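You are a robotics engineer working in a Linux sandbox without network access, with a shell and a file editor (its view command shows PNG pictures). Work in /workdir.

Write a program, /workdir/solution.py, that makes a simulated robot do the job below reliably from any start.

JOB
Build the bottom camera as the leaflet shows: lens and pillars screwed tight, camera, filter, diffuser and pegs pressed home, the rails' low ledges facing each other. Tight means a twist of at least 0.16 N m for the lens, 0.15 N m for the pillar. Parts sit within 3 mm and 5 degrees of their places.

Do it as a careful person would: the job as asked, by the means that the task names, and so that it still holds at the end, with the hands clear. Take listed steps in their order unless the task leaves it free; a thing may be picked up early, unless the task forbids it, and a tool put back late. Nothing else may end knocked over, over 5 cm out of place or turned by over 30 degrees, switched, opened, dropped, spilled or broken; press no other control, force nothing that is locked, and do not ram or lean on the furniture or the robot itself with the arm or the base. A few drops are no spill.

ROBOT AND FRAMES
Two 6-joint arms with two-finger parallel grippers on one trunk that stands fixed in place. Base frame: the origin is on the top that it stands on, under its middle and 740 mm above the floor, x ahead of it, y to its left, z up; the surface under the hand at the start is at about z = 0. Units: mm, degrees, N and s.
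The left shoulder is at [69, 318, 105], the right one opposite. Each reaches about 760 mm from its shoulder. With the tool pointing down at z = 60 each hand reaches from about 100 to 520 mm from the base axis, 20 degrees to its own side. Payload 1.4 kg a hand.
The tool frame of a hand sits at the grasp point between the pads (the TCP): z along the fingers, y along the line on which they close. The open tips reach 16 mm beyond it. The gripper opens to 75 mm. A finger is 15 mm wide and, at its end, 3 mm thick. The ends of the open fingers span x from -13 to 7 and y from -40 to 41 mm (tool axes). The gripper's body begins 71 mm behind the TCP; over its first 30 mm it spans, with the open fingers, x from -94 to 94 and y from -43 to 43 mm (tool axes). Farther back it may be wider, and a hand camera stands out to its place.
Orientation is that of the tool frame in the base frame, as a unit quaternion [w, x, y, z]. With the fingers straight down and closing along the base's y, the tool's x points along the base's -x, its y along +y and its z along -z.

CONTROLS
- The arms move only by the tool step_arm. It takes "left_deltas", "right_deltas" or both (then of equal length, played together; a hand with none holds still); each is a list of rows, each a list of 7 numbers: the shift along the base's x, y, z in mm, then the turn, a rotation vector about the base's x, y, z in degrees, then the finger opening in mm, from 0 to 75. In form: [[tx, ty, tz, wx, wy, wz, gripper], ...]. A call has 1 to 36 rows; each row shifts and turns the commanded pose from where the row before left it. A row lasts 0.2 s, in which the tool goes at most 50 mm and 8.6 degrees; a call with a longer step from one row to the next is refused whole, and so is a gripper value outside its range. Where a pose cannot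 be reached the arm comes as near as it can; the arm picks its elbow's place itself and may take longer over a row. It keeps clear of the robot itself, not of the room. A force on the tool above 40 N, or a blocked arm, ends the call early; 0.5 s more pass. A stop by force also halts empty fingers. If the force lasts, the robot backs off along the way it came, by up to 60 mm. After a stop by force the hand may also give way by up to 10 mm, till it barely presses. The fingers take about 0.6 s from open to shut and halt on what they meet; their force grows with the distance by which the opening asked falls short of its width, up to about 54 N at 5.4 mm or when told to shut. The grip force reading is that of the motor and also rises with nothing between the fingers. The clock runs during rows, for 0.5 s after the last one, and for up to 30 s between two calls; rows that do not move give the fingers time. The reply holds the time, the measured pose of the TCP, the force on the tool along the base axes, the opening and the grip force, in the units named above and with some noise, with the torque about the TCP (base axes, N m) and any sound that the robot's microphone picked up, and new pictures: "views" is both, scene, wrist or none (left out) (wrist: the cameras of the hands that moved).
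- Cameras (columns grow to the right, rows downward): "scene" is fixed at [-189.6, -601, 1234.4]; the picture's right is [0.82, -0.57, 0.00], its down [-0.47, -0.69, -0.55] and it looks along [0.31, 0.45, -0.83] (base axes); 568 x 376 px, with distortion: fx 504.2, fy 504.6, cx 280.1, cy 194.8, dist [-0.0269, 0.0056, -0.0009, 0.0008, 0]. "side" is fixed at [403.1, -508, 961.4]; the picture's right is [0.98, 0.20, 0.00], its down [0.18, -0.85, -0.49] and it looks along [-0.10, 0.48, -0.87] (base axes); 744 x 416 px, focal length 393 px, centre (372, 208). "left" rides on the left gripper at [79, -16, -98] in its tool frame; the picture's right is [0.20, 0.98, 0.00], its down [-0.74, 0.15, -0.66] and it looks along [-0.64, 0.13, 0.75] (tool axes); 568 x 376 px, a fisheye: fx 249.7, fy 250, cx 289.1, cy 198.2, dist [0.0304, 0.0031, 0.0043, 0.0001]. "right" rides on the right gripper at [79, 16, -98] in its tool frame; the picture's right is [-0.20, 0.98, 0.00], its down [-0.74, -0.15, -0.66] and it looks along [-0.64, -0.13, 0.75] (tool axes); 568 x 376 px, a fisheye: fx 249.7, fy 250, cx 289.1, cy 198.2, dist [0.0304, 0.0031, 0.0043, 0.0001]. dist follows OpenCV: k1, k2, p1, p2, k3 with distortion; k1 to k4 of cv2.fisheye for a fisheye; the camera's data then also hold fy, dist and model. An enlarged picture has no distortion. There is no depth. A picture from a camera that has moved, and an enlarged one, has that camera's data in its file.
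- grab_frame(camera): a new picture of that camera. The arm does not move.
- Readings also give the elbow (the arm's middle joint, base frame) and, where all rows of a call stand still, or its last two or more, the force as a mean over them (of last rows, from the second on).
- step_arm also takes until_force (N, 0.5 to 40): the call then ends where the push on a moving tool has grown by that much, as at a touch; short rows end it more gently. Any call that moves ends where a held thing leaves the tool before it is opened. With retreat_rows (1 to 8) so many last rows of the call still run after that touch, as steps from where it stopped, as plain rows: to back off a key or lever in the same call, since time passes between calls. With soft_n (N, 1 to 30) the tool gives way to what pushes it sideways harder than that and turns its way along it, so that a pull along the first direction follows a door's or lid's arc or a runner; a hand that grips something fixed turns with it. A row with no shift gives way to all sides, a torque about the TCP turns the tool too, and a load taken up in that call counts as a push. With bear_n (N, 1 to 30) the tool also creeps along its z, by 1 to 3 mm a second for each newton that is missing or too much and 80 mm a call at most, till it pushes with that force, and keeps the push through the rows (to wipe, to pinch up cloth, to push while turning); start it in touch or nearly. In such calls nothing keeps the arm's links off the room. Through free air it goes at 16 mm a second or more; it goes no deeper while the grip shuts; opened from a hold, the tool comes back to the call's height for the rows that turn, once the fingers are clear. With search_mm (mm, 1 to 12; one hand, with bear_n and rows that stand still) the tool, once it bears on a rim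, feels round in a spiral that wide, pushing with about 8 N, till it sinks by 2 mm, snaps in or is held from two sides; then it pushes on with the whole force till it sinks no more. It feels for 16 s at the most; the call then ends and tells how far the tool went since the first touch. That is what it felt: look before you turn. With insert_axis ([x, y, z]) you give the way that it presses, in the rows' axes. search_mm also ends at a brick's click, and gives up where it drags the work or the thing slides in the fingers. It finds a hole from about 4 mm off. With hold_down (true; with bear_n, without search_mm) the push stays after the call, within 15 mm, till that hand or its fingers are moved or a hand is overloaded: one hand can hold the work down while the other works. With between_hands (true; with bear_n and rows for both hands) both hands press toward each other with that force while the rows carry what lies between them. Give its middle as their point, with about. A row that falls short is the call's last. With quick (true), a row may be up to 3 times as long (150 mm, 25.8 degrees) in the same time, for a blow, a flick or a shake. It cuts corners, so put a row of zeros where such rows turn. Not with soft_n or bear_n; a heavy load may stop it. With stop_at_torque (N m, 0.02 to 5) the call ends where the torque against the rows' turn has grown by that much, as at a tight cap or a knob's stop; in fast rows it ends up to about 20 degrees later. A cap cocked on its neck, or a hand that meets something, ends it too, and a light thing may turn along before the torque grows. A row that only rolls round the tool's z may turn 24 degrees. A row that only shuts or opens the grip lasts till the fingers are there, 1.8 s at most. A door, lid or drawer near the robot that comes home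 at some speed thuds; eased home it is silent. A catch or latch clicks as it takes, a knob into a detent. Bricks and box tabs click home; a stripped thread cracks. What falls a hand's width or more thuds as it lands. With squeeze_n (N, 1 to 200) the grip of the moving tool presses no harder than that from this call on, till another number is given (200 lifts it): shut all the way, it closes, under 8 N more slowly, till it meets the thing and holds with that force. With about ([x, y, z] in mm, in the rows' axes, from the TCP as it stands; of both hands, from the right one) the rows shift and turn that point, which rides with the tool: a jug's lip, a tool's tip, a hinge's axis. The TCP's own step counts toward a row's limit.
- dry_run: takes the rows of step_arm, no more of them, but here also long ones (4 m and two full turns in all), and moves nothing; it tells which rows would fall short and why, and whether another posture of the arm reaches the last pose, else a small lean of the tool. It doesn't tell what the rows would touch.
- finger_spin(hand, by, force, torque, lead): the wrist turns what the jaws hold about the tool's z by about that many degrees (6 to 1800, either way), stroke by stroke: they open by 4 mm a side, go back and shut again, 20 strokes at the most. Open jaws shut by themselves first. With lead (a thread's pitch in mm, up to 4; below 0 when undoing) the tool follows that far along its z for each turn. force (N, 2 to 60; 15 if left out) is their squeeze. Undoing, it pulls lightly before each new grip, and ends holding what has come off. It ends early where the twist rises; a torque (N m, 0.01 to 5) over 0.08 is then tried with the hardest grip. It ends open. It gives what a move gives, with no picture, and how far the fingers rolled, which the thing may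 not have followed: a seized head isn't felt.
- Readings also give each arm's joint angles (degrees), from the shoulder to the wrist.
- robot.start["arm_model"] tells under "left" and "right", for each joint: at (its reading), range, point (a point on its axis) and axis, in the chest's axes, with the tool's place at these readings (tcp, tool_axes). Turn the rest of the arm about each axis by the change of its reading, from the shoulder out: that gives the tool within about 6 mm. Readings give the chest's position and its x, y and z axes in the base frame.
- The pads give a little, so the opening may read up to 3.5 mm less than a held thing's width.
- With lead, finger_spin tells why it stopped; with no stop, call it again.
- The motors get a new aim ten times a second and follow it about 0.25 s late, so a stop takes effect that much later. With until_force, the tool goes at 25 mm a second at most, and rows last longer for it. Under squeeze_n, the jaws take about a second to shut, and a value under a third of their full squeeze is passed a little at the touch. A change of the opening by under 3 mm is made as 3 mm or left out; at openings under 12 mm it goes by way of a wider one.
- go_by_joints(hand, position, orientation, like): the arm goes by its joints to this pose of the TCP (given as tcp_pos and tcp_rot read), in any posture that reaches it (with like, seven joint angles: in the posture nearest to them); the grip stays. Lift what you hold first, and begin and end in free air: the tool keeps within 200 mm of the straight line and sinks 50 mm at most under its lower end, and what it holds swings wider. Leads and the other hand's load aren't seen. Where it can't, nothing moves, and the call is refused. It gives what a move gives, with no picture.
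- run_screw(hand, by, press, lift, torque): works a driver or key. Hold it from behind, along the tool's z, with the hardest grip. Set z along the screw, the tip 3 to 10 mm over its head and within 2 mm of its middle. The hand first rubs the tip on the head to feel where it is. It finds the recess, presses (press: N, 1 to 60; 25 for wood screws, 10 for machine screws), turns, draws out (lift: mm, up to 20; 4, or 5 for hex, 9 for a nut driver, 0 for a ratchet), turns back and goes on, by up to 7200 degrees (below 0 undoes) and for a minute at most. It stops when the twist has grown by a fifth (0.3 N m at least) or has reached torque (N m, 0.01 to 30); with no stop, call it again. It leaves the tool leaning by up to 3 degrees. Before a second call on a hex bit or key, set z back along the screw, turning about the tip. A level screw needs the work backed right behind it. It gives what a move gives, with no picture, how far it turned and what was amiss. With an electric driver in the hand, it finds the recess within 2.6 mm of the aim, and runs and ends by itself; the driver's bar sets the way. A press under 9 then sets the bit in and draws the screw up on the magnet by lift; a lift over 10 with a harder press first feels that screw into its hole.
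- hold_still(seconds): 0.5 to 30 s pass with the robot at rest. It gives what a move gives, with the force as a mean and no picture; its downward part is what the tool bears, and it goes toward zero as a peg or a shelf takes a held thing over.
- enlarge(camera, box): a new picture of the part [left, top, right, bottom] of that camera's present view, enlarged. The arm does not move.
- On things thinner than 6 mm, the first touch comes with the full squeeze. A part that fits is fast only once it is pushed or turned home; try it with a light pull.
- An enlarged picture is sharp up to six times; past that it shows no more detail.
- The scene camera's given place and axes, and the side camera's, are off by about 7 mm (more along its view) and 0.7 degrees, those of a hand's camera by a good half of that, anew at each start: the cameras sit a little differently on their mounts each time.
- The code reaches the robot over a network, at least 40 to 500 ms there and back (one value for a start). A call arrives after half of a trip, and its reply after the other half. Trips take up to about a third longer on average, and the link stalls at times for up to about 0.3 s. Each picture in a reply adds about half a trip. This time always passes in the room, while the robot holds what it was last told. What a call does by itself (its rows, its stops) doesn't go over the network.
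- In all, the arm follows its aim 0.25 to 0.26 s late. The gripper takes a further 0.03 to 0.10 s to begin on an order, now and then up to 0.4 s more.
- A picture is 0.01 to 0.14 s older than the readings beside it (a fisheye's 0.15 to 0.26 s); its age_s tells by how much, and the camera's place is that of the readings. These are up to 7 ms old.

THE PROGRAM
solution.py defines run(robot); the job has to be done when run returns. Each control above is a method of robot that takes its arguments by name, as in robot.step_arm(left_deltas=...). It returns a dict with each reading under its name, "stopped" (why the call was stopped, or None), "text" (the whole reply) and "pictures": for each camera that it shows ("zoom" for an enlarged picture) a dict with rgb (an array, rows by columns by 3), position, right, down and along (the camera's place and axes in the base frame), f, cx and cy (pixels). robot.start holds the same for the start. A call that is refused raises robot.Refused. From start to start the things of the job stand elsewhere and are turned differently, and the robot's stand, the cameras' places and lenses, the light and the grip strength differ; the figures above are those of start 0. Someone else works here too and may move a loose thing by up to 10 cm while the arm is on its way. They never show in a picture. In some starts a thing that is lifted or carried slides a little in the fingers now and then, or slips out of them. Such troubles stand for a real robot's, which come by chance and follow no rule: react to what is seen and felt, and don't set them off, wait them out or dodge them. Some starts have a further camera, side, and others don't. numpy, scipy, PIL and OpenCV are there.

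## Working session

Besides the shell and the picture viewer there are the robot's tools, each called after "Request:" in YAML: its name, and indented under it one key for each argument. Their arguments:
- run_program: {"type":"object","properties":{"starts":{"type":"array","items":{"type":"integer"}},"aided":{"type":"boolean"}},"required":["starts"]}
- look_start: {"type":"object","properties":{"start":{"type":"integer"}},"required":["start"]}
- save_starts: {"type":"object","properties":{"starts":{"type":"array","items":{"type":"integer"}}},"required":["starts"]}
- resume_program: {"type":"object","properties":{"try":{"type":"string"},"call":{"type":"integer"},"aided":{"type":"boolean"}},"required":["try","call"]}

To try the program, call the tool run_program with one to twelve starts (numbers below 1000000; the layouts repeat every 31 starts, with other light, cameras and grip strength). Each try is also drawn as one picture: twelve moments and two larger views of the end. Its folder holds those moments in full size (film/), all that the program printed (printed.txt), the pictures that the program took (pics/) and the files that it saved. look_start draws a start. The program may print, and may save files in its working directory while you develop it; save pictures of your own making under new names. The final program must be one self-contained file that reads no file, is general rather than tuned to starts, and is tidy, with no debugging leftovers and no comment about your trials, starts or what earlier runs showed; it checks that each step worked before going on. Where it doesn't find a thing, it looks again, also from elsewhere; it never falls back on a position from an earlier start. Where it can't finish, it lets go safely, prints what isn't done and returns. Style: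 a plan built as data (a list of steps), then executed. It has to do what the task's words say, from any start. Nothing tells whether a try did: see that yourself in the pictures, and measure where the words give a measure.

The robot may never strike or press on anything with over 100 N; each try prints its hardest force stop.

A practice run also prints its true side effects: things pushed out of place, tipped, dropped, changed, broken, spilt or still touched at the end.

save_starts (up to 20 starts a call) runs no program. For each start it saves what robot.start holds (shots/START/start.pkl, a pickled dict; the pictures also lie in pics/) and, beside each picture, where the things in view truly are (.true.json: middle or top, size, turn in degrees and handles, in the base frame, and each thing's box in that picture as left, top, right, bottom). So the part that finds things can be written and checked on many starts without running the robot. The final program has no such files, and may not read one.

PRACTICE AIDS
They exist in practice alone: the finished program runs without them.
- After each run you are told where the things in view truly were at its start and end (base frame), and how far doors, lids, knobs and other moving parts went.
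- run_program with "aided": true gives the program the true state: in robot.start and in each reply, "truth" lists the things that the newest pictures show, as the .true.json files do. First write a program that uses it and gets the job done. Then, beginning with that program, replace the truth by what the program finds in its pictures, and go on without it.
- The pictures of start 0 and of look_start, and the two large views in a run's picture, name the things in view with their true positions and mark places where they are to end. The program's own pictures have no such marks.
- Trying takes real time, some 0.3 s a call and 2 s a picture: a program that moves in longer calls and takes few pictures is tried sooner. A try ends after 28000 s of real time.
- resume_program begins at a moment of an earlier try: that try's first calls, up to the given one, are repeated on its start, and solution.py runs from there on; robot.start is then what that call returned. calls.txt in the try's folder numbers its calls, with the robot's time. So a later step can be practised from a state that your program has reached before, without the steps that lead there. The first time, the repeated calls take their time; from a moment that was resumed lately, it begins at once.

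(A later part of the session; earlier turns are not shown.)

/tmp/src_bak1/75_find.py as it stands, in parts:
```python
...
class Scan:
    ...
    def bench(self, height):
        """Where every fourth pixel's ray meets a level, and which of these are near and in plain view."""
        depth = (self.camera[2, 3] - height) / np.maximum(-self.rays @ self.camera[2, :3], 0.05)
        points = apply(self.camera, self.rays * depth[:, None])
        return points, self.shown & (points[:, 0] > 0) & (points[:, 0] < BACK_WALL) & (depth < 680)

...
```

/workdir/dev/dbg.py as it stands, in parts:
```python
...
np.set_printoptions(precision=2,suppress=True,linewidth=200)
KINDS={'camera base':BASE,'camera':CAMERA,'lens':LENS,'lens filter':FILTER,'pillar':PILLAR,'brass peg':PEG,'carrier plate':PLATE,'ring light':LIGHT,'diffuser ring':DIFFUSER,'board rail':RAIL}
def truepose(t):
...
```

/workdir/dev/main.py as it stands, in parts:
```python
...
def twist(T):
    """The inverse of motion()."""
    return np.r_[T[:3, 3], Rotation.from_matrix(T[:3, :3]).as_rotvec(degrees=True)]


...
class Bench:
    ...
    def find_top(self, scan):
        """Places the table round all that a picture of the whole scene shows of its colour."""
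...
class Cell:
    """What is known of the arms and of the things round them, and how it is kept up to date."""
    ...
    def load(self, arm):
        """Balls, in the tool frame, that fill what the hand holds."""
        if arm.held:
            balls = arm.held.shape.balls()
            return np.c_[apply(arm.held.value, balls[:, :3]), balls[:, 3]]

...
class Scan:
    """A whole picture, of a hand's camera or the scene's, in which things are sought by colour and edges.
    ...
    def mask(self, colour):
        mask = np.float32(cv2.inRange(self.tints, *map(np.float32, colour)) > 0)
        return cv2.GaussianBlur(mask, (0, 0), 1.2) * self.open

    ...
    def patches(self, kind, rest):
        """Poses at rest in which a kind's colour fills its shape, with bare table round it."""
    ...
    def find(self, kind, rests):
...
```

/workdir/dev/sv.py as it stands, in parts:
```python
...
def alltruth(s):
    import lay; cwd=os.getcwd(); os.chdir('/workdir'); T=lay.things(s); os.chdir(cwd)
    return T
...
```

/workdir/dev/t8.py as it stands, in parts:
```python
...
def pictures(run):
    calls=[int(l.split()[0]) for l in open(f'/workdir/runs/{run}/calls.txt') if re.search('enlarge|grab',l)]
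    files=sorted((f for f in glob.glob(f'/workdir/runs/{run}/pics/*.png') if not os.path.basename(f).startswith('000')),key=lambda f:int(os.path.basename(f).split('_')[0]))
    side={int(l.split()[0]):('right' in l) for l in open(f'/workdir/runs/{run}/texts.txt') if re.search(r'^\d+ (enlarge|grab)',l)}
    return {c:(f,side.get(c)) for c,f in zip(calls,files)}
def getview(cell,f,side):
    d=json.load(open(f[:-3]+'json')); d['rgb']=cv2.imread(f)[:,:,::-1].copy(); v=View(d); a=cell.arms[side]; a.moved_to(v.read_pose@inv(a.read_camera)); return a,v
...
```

```bash
cd /workdir; for s in 1 2 3 5 7 9 11; do echo == $s; grep -E "STEP|TROUBLE|FINISHED|WALL|STOCK|RENEW" runs/035_start$s/log.txt | cut -c1-170 | awk '{printf "%s | ", $0} END {print ""}' | sed 's/STEP //g; s/cpu //g; s/ MB [0-9]*//g'; done
```

```text
== 1
[111 376] STOCK base 4; plate 7; peg holder [434. 454.   7.]; peg 41; peg 10; peg 9; peg 9; ring light 9; diffuser 9; rail 6 y1; rail 8 y0; camera 7; filter 8; lens 6; pi | [111 376] 0 camera 187 | [148 442] 1 lens 201 | [287 786] 2 filter 256 | [331 873] 3 pillar 273 | [474 1178] TROUBLE the hand doesn't get to where it is sent | [613 1459] 4 pillar 382 | [731 1749] 5 pillar 431 | [854 2039] 6 pillar 467 | [994 2347] 7 plate 506 | [1025 2413] 8 ring light 527 | [1037 2437] TROUBLE the arm was stopped: stopped in row 5 (right hand): the held thing left the tool; the commanded pose is now the measured one | [1080 2512] 9 diffuser 549 | [1125 2592] 10 peg 562 | [1167 2665] 11 peg 573 | [1198 2720] 12 peg 583 | [1230 2777] 13 peg 594 | [1262 2835] 14 rail 602 | [1296 2901] 15 rail 612 | [1337 2985] FINISHED 623 | 
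== 2
[107 371] STOCK base 6; plate 2; peg holder [385. 526.   7.]; peg 77; peg 27; peg 24; peg 24; ring light 2; diffuser 5; rail 5 y-1; rail 6 y-0; camera 6; filter 6; lens 1 | [107 371] 0 camera 180 | [111 377] TROUBLE the camera is not where it was | [168 492] 1 lens 214 | [316 845] 2 filter 277 | [424 1033] 3 pillar 332 | [577 1360] 4 pillar 389 | [612 1439] RENEW [-0.32 -0.63  2.17 -1.26 -0.22 -0.52] | [695 1630] 5 pillar 437 | [794 1857] 6 pillar 467 | [844 1976] RENEW [-1.96 -0.87 -5.95  6.14  1.36 -2.13] | [963 2228] 7 plate 518 | [990 2276] 8 ring light 529 | [1005 2300] TROUBLE the hand doesn't get to where it is sent | [1043 2376] 9 diffuser 549 | [1097 2482] 10 peg 565 | [1101 2491] TROUBLE the peg is not where it was | [1164 2609] TROUBLE no way to bring the peg to its place | [1171 2627] TROUBLE no way to bring the peg to its place | [1175 2637] TROUBLE no way to bring the peg to its place | [1175 2637] FINISHED 624 | 
== 3
[101 359] STOCK base 5; plate 8; peg holder [406. 371.   7.]; peg 2; peg 2; peg 2; peg 52; ring light 7; diffuser 7; rail 6 y-1; rail 6 y-1; camera 6; filter 3; lens 4; p | [101 359] 0 camera 185 | [164 479] 1 lens 211 | [188 552] TROUBLE the hand doesn't get to where it is sent | [319 872] 2 filter 292 | [355 942] 3 pillar 303 | [359 956] TROUBLE the pillar is not where it was | [475 1271] 4 pillar 363 | [497 1325] RENEW [ 1.06  2.38 -8.06  5.79 -0.54  0.91] | [577 1527] 5 pillar 399 | [671 1776] 6 pillar 434 | [694 1829] TROUBLE the pillar is not where it was | [713 1865] RENEW [-0.12  0.26 -0.89 27.07  0.31  0.45] | [715 1869] RENEW [-0.37  0.36  0.12 26.97  0.11 -0.09] | [717 1874] RENEW [-0.38  0.08  0.1  26.42 -0.06  0.06] | [718 1875] TROUBLE the arm doesn't get to where it is sent | [723 1886] RENEW [-0.27  0.63  1.1  35.82 -0.23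 -0.36] | [725 1892] RENEW [ 0.25 -0.27  2.53 36.03 -1.02  0.04] | [727 1901] RENEW [-0.13  1.66 -0.84 37.9  -0.19  0.11] | [728 1902] TROUBLE the arm doesn't get to where it is sent | [729 1903] TROUBLE a straight move is out of reach | [729 1903] FINISHED 453 | 
== 5
[119 449] STOCK base 13; plate 14; peg holder [395. 156.   7.]; peg 13; peg 13; peg 13; peg 48; ring light 8; diffuser 13; rail 11 y1; rail 14 y-0; camera 10; filter 11;  | [119 449] 0 camera 183 | [155 527] 1 lens 197 | [323 957] 2 filter 260 | [356 1024] 3 pillar 271 | [380 1094] RENEW [ 0.67  0.68 -2.24  1.02 -0.27  0.52] | [474 1342] 4 pillar 315 | [517 1448] TROUBLE no free path | [687 1863] 5 pillar 412 | [859 2291] 6 pillar 467 | [1033 2714] 7 plate 513 | [1064 2777] 8 ring light 523 | [1093 2834] 9 diffuser 530 | [1095 2843] RENEW [ 0.43  0.78 -2.2   1.35  0.03  0.65] | [1130 2905] 10 peg 537 | [1174 2997] 11 peg 552 | [1202 3061] 12 peg 562 | [1236 3133] 13 peg 574 | [1239 3150] RENEW [-0.03 -1.31  2.26 -1.18 -0.03 -0.61] | [1282 3224] 14 rail 586 | [1316 3295] 15 rail 596 | [1356 3385] WALL LIMIT | [1356 3385] FINISHED 606 | 
== 7
[107 384] STOCK base 18; plate 16; peg holder [493. 396.   7.]; peg 23; peg 22; peg 21; peg 54; ring light 15; diffuser 16; rail 19 y-1; rail 17 y-0; camera 19; filter 20 | [107 384] 0 camera 186 | [139 442] 1 lens 196 | [279 789] 2 filter 251 | [307 847] 3 pillar 262 | [424 1131] 4 pillar 299 | [591 1502] 5 pillar 359 | [723 1827] 6 pillar 409 | [861 2153] 7 plate 447 | [863 2161] RENEW [-0.69 -1.33  2.12 -1.03 -0.31 -0.07] | [890 2208] 8 ring light 457 | [920 2268] 9 diffuser 470 | [951 2325] 10 peg 476 | [984 2394] 11 peg 488 | [1018 2464] 12 peg 503 | [1047 2520] 13 peg 511 | [1078 2577] 14 rail 519 | [1112 2648] 15 rail 533 | [1117 2663] TROUBLE the place is out of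 reach | [1124 2675] RENEW [ 0.11  0.03 -2.58  1.91  0.03  0.03] | [1129 2686] RENEW [ 0.03  1.59 -2.06  1.16  0.45 -0.13] | [1143 2707] TROUBLE the arm was stopped: stopped in row 6 (left hand): the force on the tool passed its limit at 40 N (the readings are from after the stop); the commande | [1161 2740] TROUBLE the arm was stopped: stopped in row 6 (left hand): the force on the tool passed its limit at 40 N (the readings are from after the stop); the commande | [1171 2762] RENEW [-0.52  1.12 -2.44  1.19 -0.14 -0.34] | [1181 2778] TROUBLE the arm was stopped: stopped in row 6 (left hand): the force on the tool passed its limit at 40 N (the readings are from after the stop); the commande | [1220 2850] FINISHED 558 | 
== 9
[112 420] STOCK base 3; plate 7; peg holder [442. 125.   7.]; peg 55; peg 6; peg 6; peg 7; ring light 13; diffuser 7; rail 4 y-1; rail 5 y-0; camera 3; filter 0; lens 5;  | [112 420] 0 camera 180 | [144 486] 1 lens 190 | [264 802] 2 filter 234 | [299 875] 3 pillar 248 | [352 1006] TROUBLE the pillar can't be turned | [372 1061] TROUBLE the pillar can't be turned | [392 1115] TROUBLE the pillar can't be turned | [416 1177] TROUBLE the pillar can't be turned | [436 1230] TROUBLE the pillar can't be turned | [456 1283] TROUBLE the pillar can't be turned | [456 1283] FINISHED 309 | 
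== 11
[173 616] STOCK base 2; plate 8; peg holder [222. 120.   7.]; peg 53; peg 5; peg 3; peg 3; ring light 5; diffuser 3; rail 4 y1; rail 2 y1; camera 1; filter 3; lens 4; pil | [173 616] 0 camera 233 | [207 683] 1 lens 246 | [363 1066] TROUBLE what carries the lens has come loose | [455 1293] 2 filter 347 | [483 1346] 3 pillar 357 | [604 1656] 4 pillar 419 | [698 1910] 5 pillar 454 | [862 2276] 6 pillar 506 | [941 2444] RENEW [-0.29 -0.56  2.56 -1.87 -0.11 -0.91] | [1031 2646] 7 plate 558 | [1052 2685] 8 ring light 564 | [1097 2761] 9 diffuser 578 | [1151 2862] 10 peg 593 | [1179 2913] 11 peg 600 | [1208 2962] 12 peg 608 | [1238 3013] 13 peg 615 | [1274 3072] 14 rail 623 | [1301 3118] 15 rail 631 | [1333 3176] FINISHED 640 | 
```

```bash
cd /workdir; grep -E "obs base" runs/035_start6/log.txt | awk '{print $1,$2,$5,$6,$7,$8}' | tail -40 | tr '\n' ';'; python mont.py 4,480,320 runs/035_start6/ov/00{23,25,30,32,34,36,38,40,42,44,55,57,60,66,68,70}.jpg; cat mont.py
```

```text
[21 37] OK q0.30 v0.7 s2;[23 42] OK q0.39 v0.5 s1;[25 45] OK q0.29 v1.0 s4;[25 45] OK q0.18 v0.6 s2;[25 45] OK q0.19 v0.9 s13;[28 57] OK q0.35 v0.6 s3;[28 57] OK q0.15 v0.7 s2;[28 57] OK q0.28 v1.0 s21;[30 61] OK q0.37 v1.0 s7;[30 61] OK q0.20 v0.8 s11;[30 61] OK q0.56 v0.2 s16;[30 61] OK q0.22 v0.7 s1;[32 65] OK q0.40 v1.0 s1;[32 65] OK q0.28 v1.0 s19;[32 65] OK q0.25 v1.0 s8;[32 65] OK q0.47 v0.4 s1;[32 65] OK q0.41 v1.0 s11;[34 70] OK q0.34 v0.7 s11;[36 74] OK q0.60 v0.5 s14;[36 74] OK q0.16 v0.7 s5;[36 74] OK q0.17 v0.4 s5;[36 74] OK q0.27 v1.0 s1;[36 74] OK q0.29 v0.8 s3;[38 78] OK q0.18 v0.6 s8;[38 78] OK q0.30 v0.6 s6;[38 78] OK q0.20 v0.8 s9;[38 78] OK q0.26 v1.0 s12;[40 84] BAD q0.43 v0.9 s3;[42 86] BAD q0.35 v1.0 s1;[44 89] BAD q0.42 v0.9 s3;[55 109] OK q0.19 v0.9 s12;[57 112] OK q0.26 v0.6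 s19;[60 123] OK q0.14 v0.7 s0;[66 132] OK q0.21 v1.0 s20;[68 136] OK q0.19 v0.6 s3;[68 136] OK q0.26 v0.8 s7;[68 136] OK q0.21 v0.7 s0;[70 140] OK q0.31 v0.7 s3;[70 140] OK q0.28 v1.0 s21;[72 143] BAD q0.43 v1.0 s1;import cv2,numpy as np,sys,glob
def mont(files,out,cols=3,w=568,h=376,label=True):
    ims=[]
    for f in files:
        im=cv2.imread(f) if isinstance(f,str) else f
        s=min(w/im.shape[1],h/im.shape[0])
        im=cv2.resize(im,None,fx=s,fy=s,interpolation=cv2.INTER_AREA if s<1 else cv2.INTER_CUBIC)
        c=np.zeros((h,w,3),np.uint8); c[:im.shape[0],:im.shape[1]]=im[:h,:w]
        if label and isinstance(f,str): cv2.putText(c,f.split('/')[-1][:-4],(4,14),0,0.5,(0,255,255),1)
        ims.append(c)
    while len(ims)%cols: ims.append(np.zeros((h,w,3),np.uint8))
    cv2.imwrite(out,np.vstack([np.hstack(ims[r:r+cols]) for r in range(0,len(ims),cols)]))
if __name__=='__main__':
    cols,w,h=map(int,sys.argv[1].split(','))
    mont(sys.argv[2:],'pics/m.png',cols,w,h)
```

View /workdir/pics/m.png

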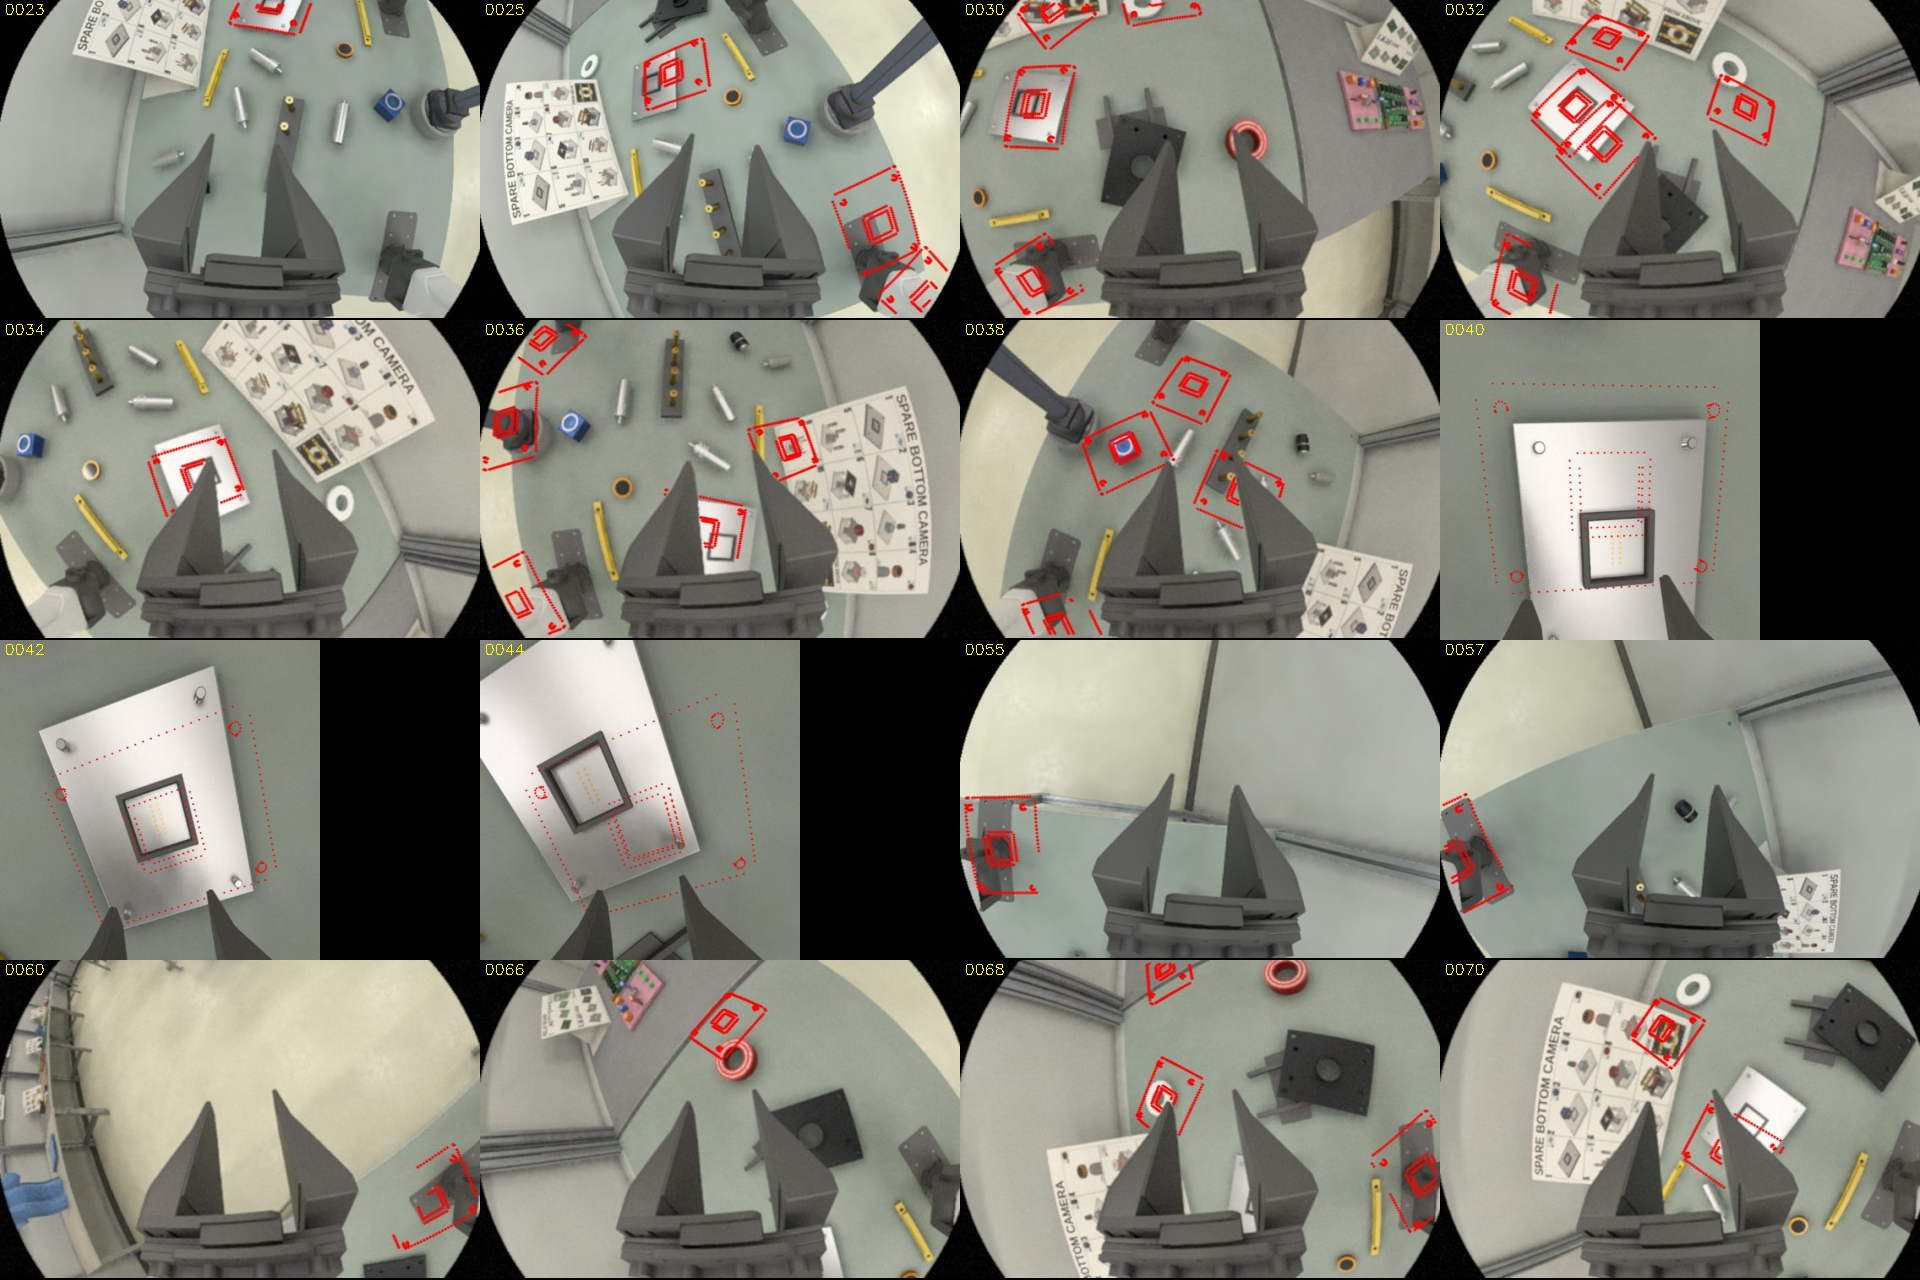

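```bash
cd /workdir; cat dev/t8.py; cat dev/sub.py dev/build.py; ls dev; cat runs/035_start6/calls.txt | sed -n 20,45p | cut -c1-150
```

```text
from sv import *
def pictures(run):
    calls=[int(l.split()[0]) for l in open(f'/workdir/runs/{run}/calls.txt') if re.search('enlarge|grab',l)]
    files=sorted((f for f in glob.glob(f'/workdir/runs/{run}/pics/*.png') if not os.path.basename(f).startswith('000')),key=lambda f:int(os.path.basename(f).split('_')[0]))
    side={int(l.split()[0]):('right' in l) for l in open(f'/workdir/runs/{run}/texts.txt') if re.search(r'^\d+ (enlarge|grab)',l)}
    return {c:(f,side.get(c)) for c,f in zip(calls,files)}
def getview(cell,f,side):
    d=json.load(open(f[:-3]+'json')); d['rgb']=cv2.imread(f)[:,:,::-1].copy(); v=View(d); a=cell.arms[side]; a.moved_to(v.read_pose@inv(a.read_camera)); return a,v
def cases(kind='pillar',runs=('031_start1','031_start3','031_start5','030_start1','030_start4','030_start11','030_start13')):
    for run in runs:
        P=pictures(run); s=int(run.split('start')[1]); T=[t for t in alltruth(s) if KINDS[t['name']].name==kind]
        for l in open(f'/workdir/runs/{run}/log.txt'):
            if 'CHECKPOINT' in l: break
            m=re.match(r'\[(\d+) .*CONFIRM %s \[(.*?)\]'%kind,l)
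            if m:
                mid=np.array(m[2].split(),float); t=min(T,key=lambda t:norm(mid-t['centre']))
                if norm(mid-t['centre'])>35: continue
                cell=load(F(),run+'/c0.pkl'); a,v=getview(cell,*P[int(m[1])]); a.reply={f'{a.side}_grip_width':40}
                p=min((p for p in cell.parts if p.kind.name==kind),key=lambda p:norm(p.middle-mid))
                yield run,int(m[1]),cell,a,v,p,truepose(t)
if __name__=='__main__':
    out=[]; ims=[]
    for run,n,cell,a,v,p,T in cases():
        best=max((cell.try_out(a,v,p.kind,nudged(T,RANDOM.normal(size=6)*(4,4,0,0,0,1)),p) for _ in range(14)),key=lambda r:r[0])
        out.append((run,n,best[0],best[1],best[2].pose)); p.reset(best[1],np.zeros(6)); 
        im=np.ascontiguousarray(v.rgb[:,:,::-1]); 
        for u,h in zip(v.pixels(best[2].points),best[2].hits): cv2.circle(im,tuple((u*16).astype(int)),24,(0,int(255*h),255-int(255*h)),-1,cv2.LINE_AA,4)
        im=cv2.resize(im,(240,240),interpolation=cv2.INTER_AREA); cv2.putText(im,f'{len(out)-1} q{best[0]:.2f}',(3,14),0,.5,(0,0,255),1); ims.append(im)
    pickle.dump(out,open('ref.pkl','wb')); ims+=[ims[0]*0]*(-len(ims)%8)
    cv2.imwrite('/workdir/pics/m.png',np.vstack([np.hstack(ims[i:i+8]) for i in range(0,len(ims),8)]))
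import glob
def sub(p,*pairs):
    p=glob.glob('/workdir/dev/src/'+p+'*')[0] if '/' not in p else p
    s=open(p).read()
    for a,b in pairs:
        assert a in s,(p,a)
        s=s.replace(a,b)
    open(p,'w').write(s)
import glob,sys
src=''.join(open(f).read() for f in sorted(glob.glob('/workdir/dev/src/[0-9]*.py')))
open('/workdir/dev/main.py','w').write(src.rstrip()+'\n')
L.sh
__pycache__
build.py
cal2.py
cal3.py
cal4.py
cal5.py
cal6.py
calan.py
cases.pkl
dbg.py
e1.py
ed.py
ex.py
exp25.py
exp28.py
fing.py
fing2.py
geo.py
kin.py
main.py
mv.py
p1.txt
plot.py
ref.pkl
shp.py
src
src_031
sub.py
sv.py
sv2.py
sv3.py
t1.py
t10.py
t11.py
t2.py
t3.py
t4.py
t5.py
t6.py
t7.py
t8.py
t9.py
vis.py
20 36.9 s step_arm
21 37.1 s grab_frame
22 41.8 s step_arm
23 42.0 s grab_frame
24 45.2 s step_arm
25 45.5 s grab_frame
26 52.0 s step_arm
27 57.0 s step_arm
28 57.3 s grab_frame
29 61.0 s step_arm
30 61.3 s grab_frame
31 65.4 s step_arm
32 65.6 s grab_frame
33 70.1 s step_arm
34 70.3 s grab_frame
35 73.6 s step_arm
36 73.8 s grab_frame
37 78.3 s step_arm
38 78.6 s grab_frame
39 83.5 s step_arm
40 83.8 s enlarge
41 86.5 s step_arm
42 86.8 s enlarge
43 89.3 s step_arm
44 89.5 s enlarge
45 93.8 s step_arm
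```

```bash
cd /workdir; cat dev/sv.py; cat dev/sv2.py | head -40
```

```text
import sys; sys.path.insert(0,'/workdir/dev')
from dbg import *
import glob,json
class F:
    def p(s,*a): pass
def alltruth(s):
    import lay; cwd=os.getcwd(); os.chdir('/workdir'); T=lay.things(s); os.chdir(cwd)
    return T
def setup(s):
    run=sorted(glob.glob(f'/workdir/runs/0[23][09]_start{s}/data.pkl'))[-1]
    d=pickle.load(open(run,'rb')); R=F(); cell=load(R,run.split('runs/')[1].replace('data','s'))
    T={}
    for v in d['views']:
        for t in v[3] or []:
            if not any(u['name']==t['name'] and norm(np.subtract(u['centre'],t['centre']))<12 for u in T.values()): T[len(T)]=t
    return cell,d,list(T.values())
def goto(cell,v):
    a=cell.arms[v[0]=='right']; a.reply=v[4]; view=View(v[2]); a.moved_to(view.read_pose@inv(a.read_camera)); return a,view
def calibrated(s):
    cell,d,T=setup(s)
    for t in T: cell.add(KINDS[t['name']],truepose(t),resting(1,1))
    for p in cell.parts:
        if lean(p.pose)>45: p.loosen(resting(1,1))
    order=[2,3,4,9,10,8,1,0,7,6,5,11]
    for rep in range(2):
      for i in order:
        a,view=goto(cell,d['views'][i])
        for p in sorted(cell.parts,key=lambda p:-p.shape.bounds()[1])[:99 if rep else 6]:
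            if view.shows(apply(inv(a.camera_place.pose),p.middle),30): cell.observe(a,view,p,least_quality=.55)
    return cell,d,T
if __name__=='__main__':
    for s in range(8):
        cell,d,T=calibrated(s); print(s,len(T),[ (twist(a.placing()).round(1),a.offsets.value.round(1)) for a in cell.arms])
        ims=[]
        for v in d['views']:
            a,view=goto(cell,v); ims.append(overlay(cell,a,view,cell.parts))
        cv2.imwrite(f'/workdir/pics/sv{s}.png',np.vstack([np.hstack(ims[i:i+3]) for i in range(0,12,3)]))
        # orthophoto
        xs,ys=np.meshgrid(np.arange(850,-150,-2.5),np.arange(950,-1000,-2.5),indexing='ij'); G=np.stack([xs,ys,0*xs],-1).reshape(-1,3); best=np.full(len(G),1e9); O=np.zeros((len(G),3),np.uint8)
        for v in d['views']:
            a,view=goto(cell,v); X=apply(inv(a.camera_place.pose),G); ok=view.shows(X)&(X[:,2]/norm(X,axis=1)>.5); Fm=inv(a.camera_place.value); ok[ok]=~Fingers(75).hides(inv(Fm)[:3,3],apply(inv(Fm),X[ok]),5)
            dist=norm(X,axis=1); ok&=dist<best; best[ok]=dist[ok]; uv=view.pixels(X[ok]).round().astype(int); O[ok]=view.rgb[uv[:,1],uv[:,0],::-1]
        O=O.reshape(*xs.shape,3).copy()
        for x in range(0,801,200): cv2.line(O,(0,int((850-x)/2.5)),(999,int((850-x)/2.5)),(0,0,255),1)
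        for y in range(-800,801,400): cv2.line(O,(int((950-y)/2.5),0),(int((950-y)/2.5),999),(0,0,255),1)
        cv2.imwrite(f'/workdir/pics/or{s}.png',O)
        for o in [cell]+cell.arms: o.robot=None
        pickle.dump(cell,open(f'/tmp/cal{s}.pkl','wb'))
from sv import *
import time
def fake(a,v): a.picture=lambda points=None: goto(cell,v)[1]
for s in map(int,sys.argv[1:]):
    _,d,T=setup(s); cell=pickle.load(open(f'/tmp/cal{s}.pkl','rb')); K={k.name:k for k in KINDS.values()}
    for p in cell.parts: p.kind=K[p.kind.name]; p.shape=p.kind.shape
    true=cell.parts; cell.parts=[]; t0=time.process_time(); ims=[]; S=[]; B=Bench()
    for i,v in enumerate(d['views']):
        if v[1]==-65: continue
        a=cell.arms[v[0]=='right']; fake(a,v); sc=Scan(cell,a); B.note(sc); im=sc.view.rgb[:,:,::-1].copy(); im[sc.mask(BARE)>0.5,1]=200
        for kind in (BASE,PLATE,HOLDER,LIGHT,DIFFUSER,RAIL,CAMERA,FILTER,LENS,PILLAR):
            for g in sc.find(kind,kind.rests[:1]):
                S.append(g); C=inv(a.camera_place.pose)@g.pose
                for u in sc.view.pixels(apply(C,kind.shape.edges(inv(C)[:3,3],250)[0])): cv2.circle(im,tuple(u.astype(int)),0,(0,0,255),-1)
        ims.append(im)
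    print(s,'cpu',round(time.process_time()-t0)); ims+=[0*im]*2; print(twist(B.leaflet()@turned(EY,-28.5))); cv2.imwrite(f'/workdir/pics/b{s}.png',B.bare[::-1,::-1]*np.uint8(255))
    for kind in (BASE,PLATE,HOLDER,LIGHT,DIFFUSER,RAIL,CAMERA,FILTER,LENS,PILLAR):
        G=sorted([g for g in S if g.kind is kind],key=lambda g:-g.merit); out=[]
        while G:
            g=G[0]; c=[h for h in G if norm(h.middle-g.middle)<20]; G=[h for h in G if h not in c]
            e=min([norm((g.middle-t['centre'])[:2]) for t in T if KINDS[t['name']] is kind],default=-1)
            out.append('%s%.2fx%d'%('+' if 0<=e<12 else '-' if e>0 else str(g.middle[:2].astype(int)),g.merit,len(c)))
        print('  ',kind.name[:6],*out[:7],end=';')
    print()
    cv2.imwrite('/workdir/pics/m.png',np.vstack([np.hstack(ims[i:i+3]) for i in range(0,12,3)]))
```

```bash
cd /workdir/dev; cat > t12.py <<'E'
from t8 import *
class Rb(F):
    def __init__(s,st): s.start=pickle.load(open(f'/workdir/shots/{st}/start.pkl','rb'))
def fresh(st):
    cell=Cell(Rb(st)); cell.bench.find_top(Scan(cell)); return cell
if __name__=='__main__':
    run='035_start6'; cell=fresh(6); P=pictures(run); ims=[]
    for n in (25,30,32,34,36,40,70):
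        a,v=getview(cell,*P[n]); a.picture=lambda points=None:v; a.reply=dict(a.reply); a.reply[a.side+'_grip_width']=40
        sc=Scan(cell,a); im=sc.view.rgb[:,:,::-1].copy(); im[sc.mask(GREY)>.5]=(0,0,255); im[sc.mask(BARE)>.5,1]=200
        print(n,[(round(val,2),twist(T).round().tolist()) for val,T in sc.patches(BASE,BASE.rests[0])])
        print('   ',[(round(s.merit,2),twist(s.pose).round().tolist()) for s in sc.find(BASE,BASE.rests)])
        ims.append(cv2.resize(im,(568,376)))
        if n==34: print(sc.tints[190:200:3,200:260:10].round(2)); print(sc.view.rgb[190:200:3,200:260:10])
    print([t for t in alltruth(6) if t['name']=='camera base'])
    ims+=[ims[0]*0]*2; cv2.imwrite('/workdir/pics/m.png',np.vstack([np.hstack(ims[i:i+3]) for i in range(0,9,3)]))
E
python t12.py
```

```text
25 [(np.float32(0.77), [365.0, -268.0, 0.0, 0.0, 0.0, 75.0]), (np.float32(0.4), [73.0, 221.0, 0.0, 0.0, 0.0, 121.0])]
    [(np.float32(0.69), [368.0, -269.0, -0.0, -0.0, 0.0, 75.0])]
30 [(np.float32(0.45), [389.0, -302.0, -0.0, 0.0, 0.0, 179.0]), (np.float32(0.4), [632.0, -575.0, 0.0, 0.0, 0.0, 121.0]), (np.float32(0.33), [427.0, -186.0, -0.0, 0.0, 0.0, 32.0]), (np.float32(0.3), [597.0, -277.0, 0.0, 0.0, 0.0, 131.0]), (np.float32(0.3), [42.0, -228.0, 0.0, 0.0, 0.0, -84.0])]
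    [(np.float32(0.23), [402.0, -224.0, -0.0, 0.0, -0.0, -13.0])]
32 [(np.float32(0.54), [391.0, -231.0, 0.0, 0.0, 0.0, -27.0]), (np.float32(0.46), [621.0, -494.0, 0.0, 0.0, 0.0, -74.0]), (np.float32(0.31), [568.0, -64.0, 0.0, 0.0, 0.0, 16.0]), (np.float32(0.28), [626.0, -172.0, 0.0, -0.0, -0.0, -149.0]), (np.float32(0.25), [362.0, -351.0, 0.0, 0.0, 0.0, 127.0])]
    [(np.float32(0.29), [381.0, -286.0, -0.0, 0.0, -0.0, -16.0]), (np.float32(0.22), [614.0, -84.0, 0.0, -0.0, -0.0, -106.0]), (np.float32(0.18), [-58.0, -249.0, -0.0, -0.0, -0.0, 96.0]), (np.float32(0.22), [409.0, -175.0, -0.0, 0.0, -0.0, 167.0])]
34 [(np.float32(0.73), [374.0, -257.0, 0.0, -0.0, -0.0, -106.0])]
    [(np.float32(0.31), [381.0, -232.0, -0.0, -0.0, -0.0, 167.0])]
[[[ 0.62  0.08  0.11]
  [ 0.62  0.09  0.11]
  [ 0.63  0.08  0.11]
  [ 0.49  0.07  0.09]
  [-0.47  0.09  0.05]
  [-0.56  0.07  0.03]]

 [[ 0.57  0.08  0.1 ]
  [ 0.64  0.08  0.1 ]
  [ 0.64  0.08  0.11]
  [-0.05  0.09  0.07]
  [-0.5   0.1   0.06]
  [-0.56  0.06  0.02]]

 [[ 0.44  0.08  0.09]
  [ 0.63  0.08  0.1 ]
  [ 0.63  0.08  0.11]
  [-0.42  0.09  0.06]
  [-0.55  0.08  0.05]
  [-0.57  0.09  0.02]]

 [[ 0.17  0.06  0.07]
  [ 0.63  0.08  0.1 ]
  [ 0.63  0.08  0.11]
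  [-0.44  0.08  0.05]
  [-0.56  0.08  0.05]
  [-0.57  0.07  0.05]]]
[[[254 247 243]
  [250 243 239]
  [253 248 244]
  [233 230 224]
  [ 78  76  69]
  [ 67  66  59]]

 [[242 236 231]
  [255 251 246]
  [255 253 249]
  [123 120 112]
  [ 72  70  65]
  [ 66  68  59]]

 [[216 212 205]
  [254 249 242]
  [254 247 243]
  [ 76  73  68]
  [ 67  67  60]
  [ 68  66  57]]

 [[144 144 136]
  [255 250 242]
  [255 247 243]
  [ 76  75  68]
  [ 69  66  61]
  [ 65  65  60]]]
36 [(np.float32(0.33), [363.0, -231.0, 0.0, 0.0, 0.0, -87.0]), (np.float32(0.27), [-64.0, 37.0, -0.0, -0.0, -0.0, -175.0]), (np.float32(0.23), [91.0, -208.0, 0.0, 0.0, 0.0, 41.0]), (np.float32(0.22), [359.0, 8.0, 0.0, -0.0, -0.0, -118.0]), (np.float32(0.21), [45.0, 301.0, 0.0, 0.0, 0.0, 136.0])]
    [(np.float64(0.52), [384.0, -234.0, -0.0, 0.0, -0.0, 80.0])]
40 [(np.float32(0.88), [370.0, -272.0, 0.0, -0.0, -0.0, -104.0])]
    [(np.float32(0.34), [378.0, -257.0, -0.0, 0.0, -0.0, -16.0])]
70 [(np.float32(0.65), [374.0, -314.0, 0.0, 0.0, 0.0, 169.0]), (np.float32(0.37), [552.0, -569.0, 0.0, -0.0, -0.0, -111.0])]
    [(np.float32(0.69), [352.0, -297.0, 0.0, -0.0, 0.0, -105.0])]
[{'name': 'camera base', 'centre': [371.0, -281.0, 13.0], 'size': [176.0, 140.0, 26.0], 'yaw': 74.0, 'tilt': 0, 'foot_top_z': [0.0, 26.0]}]
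```

View /workdir/pics/m.png

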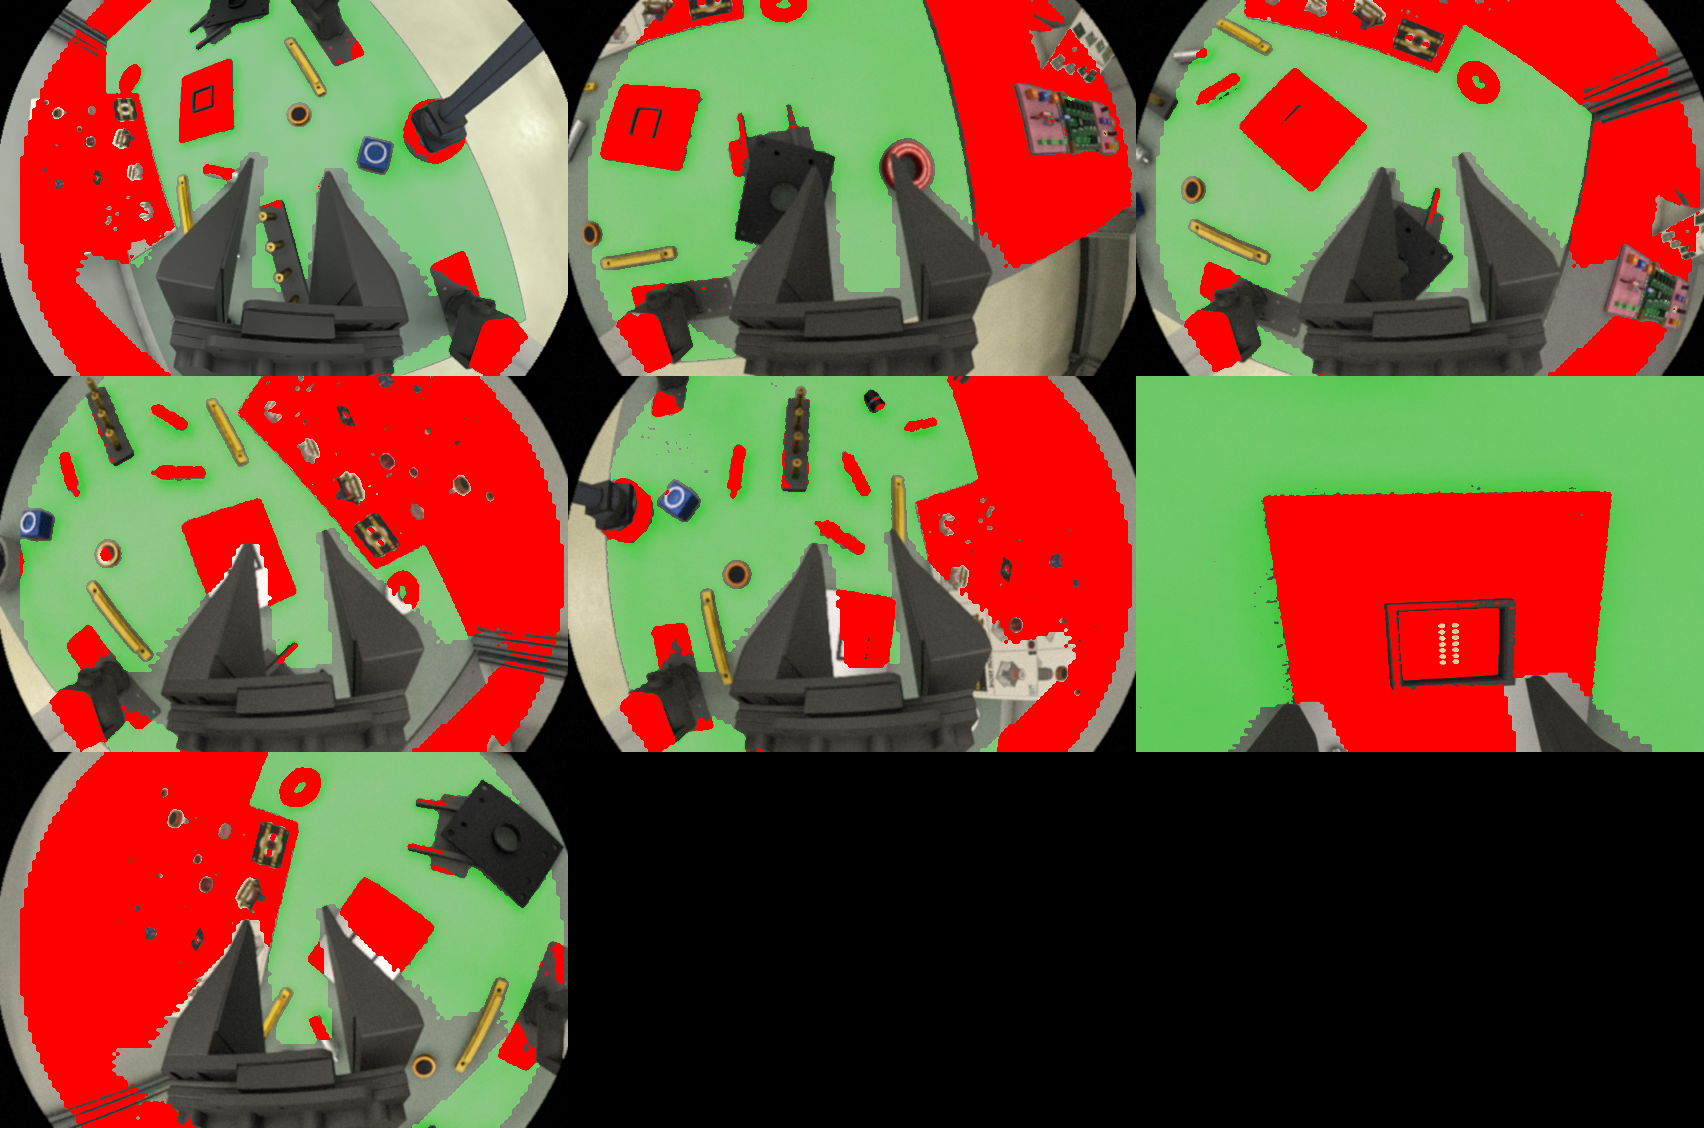

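```bash
cd /workdir; awk '/STEP 6 /,0' runs/035_start3/log.txt | cut -c1-190 | grep -v "obs base OK" | head -90
```

```text
[671 1776] STEP 6 pillar cpu 434 MB 120
[671 1776] ROUTE pillar [('left', 12, array([231., 312.,   0.,   0.,   0., 142.])), ('left', 0, array([ 297.,   96.,   14.,   -0.,    0., -156.]))] 14.4
[674 1791]      obs pillar OK  q0.66 v1.0 s1 [-0.62 -0.82  0.58 -0.02  0.07 -0.14] 0.30s
[674 1791]       miss [-4.06  2.42 13.04 -0.2   0.22  0.3 ] sag [0. 0. 0. 0. 0. 0.]
[676 1794]      obs pillar OK  q0.53 v1.0 s2 [ 0.65 -3.03  1.02  0.08 -0.46 -0.42] 1.10s
[676 1794]       miss [-0.09  3.04 -5.1  -0.25  0.89  0.12] sag [-0.1   0.72 -0.51  0.35  0.1  -0.17]
[678 1798]      obs pillar OK  q0.59 v1.0 s2 [ 0.11 -0.27  0.91  0.08 -0.47 -0.15] 0.40s
[678 1798]       miss [-1.53 -1.01 -2.47 -0.24  0.82 -0.03] sag [-0.08  0.76 -0.46  0.56  0.15 -0.19]
[678 1798]       miss [-11.87  -5.58  24.94  -0.24   0.82  -0.03] sag [-0.08  0.76 -0.46  0.56  0.15 -0.19]
[680 1802]      obs pillar OK  q0.65 v1.0 s2 [-0.34 -0.7   0.76 -0.    0.08  0.07] 0.39s
[680 1802]       miss [ 1.34  0.83 -1.63  0.17 -0.09 -0.31] sag [-0.09  0.82 -0.47  0.48  0.17 -0.36]
[682 1805]      obs pillar OK  q0.65 v1.0 s0 [-0.26  0.15  0.16 -0.    0.    0.  ] 0.39s
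[682 1805]       miss [ 0.03  0.13 -0.5   0.02  0.11 -0.09] sag [-0.11  0.8  -0.41  0.5   0.18 -0.45]
[685 1809]      obs pillar OK  q0.60 v0.8 s1 [-0.47 -0.34  0.62  0.1  -0.33  0.14] 0.26s
[687 1816]      obs pillar OK  q0.49 v0.8 s0 [ 0.75  1.88 -0.43  1.54 -0.69  0.14] 2.10s
[687 1816]       miss [-2.72  0.55 19.73 -0.1  -0.03 -0.26] sag [0. 0. 0. 0. 0. 0.]
[689 1821]      obs pillar OK  q0.60 v0.8 s1 [ 0.12 -0.33 -0.09 -0.12 -0.17 -0.  ] 0.73s
[689 1821]       miss [-0.75 -1.89  0.14 -0.19  0.2  -0.37] sag [-0.04  0.02  0.01  0.23 -0.5   0.06]
[693 1829]      obs pillar BAD q0.34 v1.0 s0 [ 0.98 -1.55 -0.18 -0.22 -0.04  0.  ] 0.62s
[694 1829]      obs pillar BAD q0.37 v1.0 s1 [ 1.29 -1.66 -0.26 -0.29 -0.07  0.  ] 1.09s
[694 1829] TROUBLE the pillar is not where it was
[702 1842]      obs pillar OK  q0.71 v1.0 s4 [ 1.04 -2.84  1.21 -0.35 -0.01 -0.  ] 0.22s
[702 1842] ROUTE pillar [('left', 0, array([ 297.,   96.,   14.,   -0.,    0., -156.]))] 0.0
[705 1847]      obs pillar OK  q0.66 v1.0 s2 [ 0.46 -1.45  0.3   0.04  0.11 -0.  ] 0.37s
[705 1847]       miss [-1.07  0.77 11.84 -0.28  0.5  -0.1 ] sag [0. 0. 0. 0. 0. 0.]
[707 1850]      obs pillar OK  q0.68 v1.0 s3 [-0.11  0.91  0.52  0.35  0.02 -0.01] 0.65s
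[707 1850]       miss [ 1.18 -0.16 -0.66 -0.   -0.19  0.11] sag [-0.06  0.01  0.01 -0.18 -0.16  0.02]
[707 1850]       miss [ 1.19 -0.16 30.34 -0.   -0.19  0.11] sag [-0.06  0.01  0.01 -0.18 -0.16  0.02]
[709 1854]      obs pillar OK  q0.72 v1.0 s1 [ 0.3   0.3  -0.31  0.27  0.03 -0.  ] 0.71s
[709 1854]       miss [ 0.12 -0.89  0.14 -0.11 -0.1   0.16] sag [-0.07 -0.07  0.04 -0.17 -0.1   0.07]
[712 1858]      obs pillar OK  q0.63 v0.8 s15 [ 32.63  47.1  -16.47  30.17 -21.98   0.79] 1.18s
[713 1865] RENEW [-0.12  0.26 -0.89 27.07  0.31  0.45]
[715 1869] RENEW [-0.37  0.36  0.12 26.97  0.11 -0.09]
[717 1874] RENEW [-0.38  0.08  0.1  26.42 -0.06  0.06]
[718 1875] TROUBLE the arm doesn't get to where it is sent
[722 1880] ROUTE pillar [('left', 0, array([ 296.,   96.,   14.,   -0.,    0., -156.]))] 1.4
[723 1886] RENEW [-0.27  0.63  1.1  35.82 -0.23 -0.36]
[725 1892] RENEW [ 0.25 -0.27  2.53 36.03 -1.02  0.04]
[727 1901] RENEW [-0.13  1.66 -0.84 37.9  -0.19  0.11]
[728 1902] TROUBLE the arm doesn't get to where it is sent
[729 1903] TROUBLE a straight move is out of reach
[729 1903] FINISHED cpu 453
```

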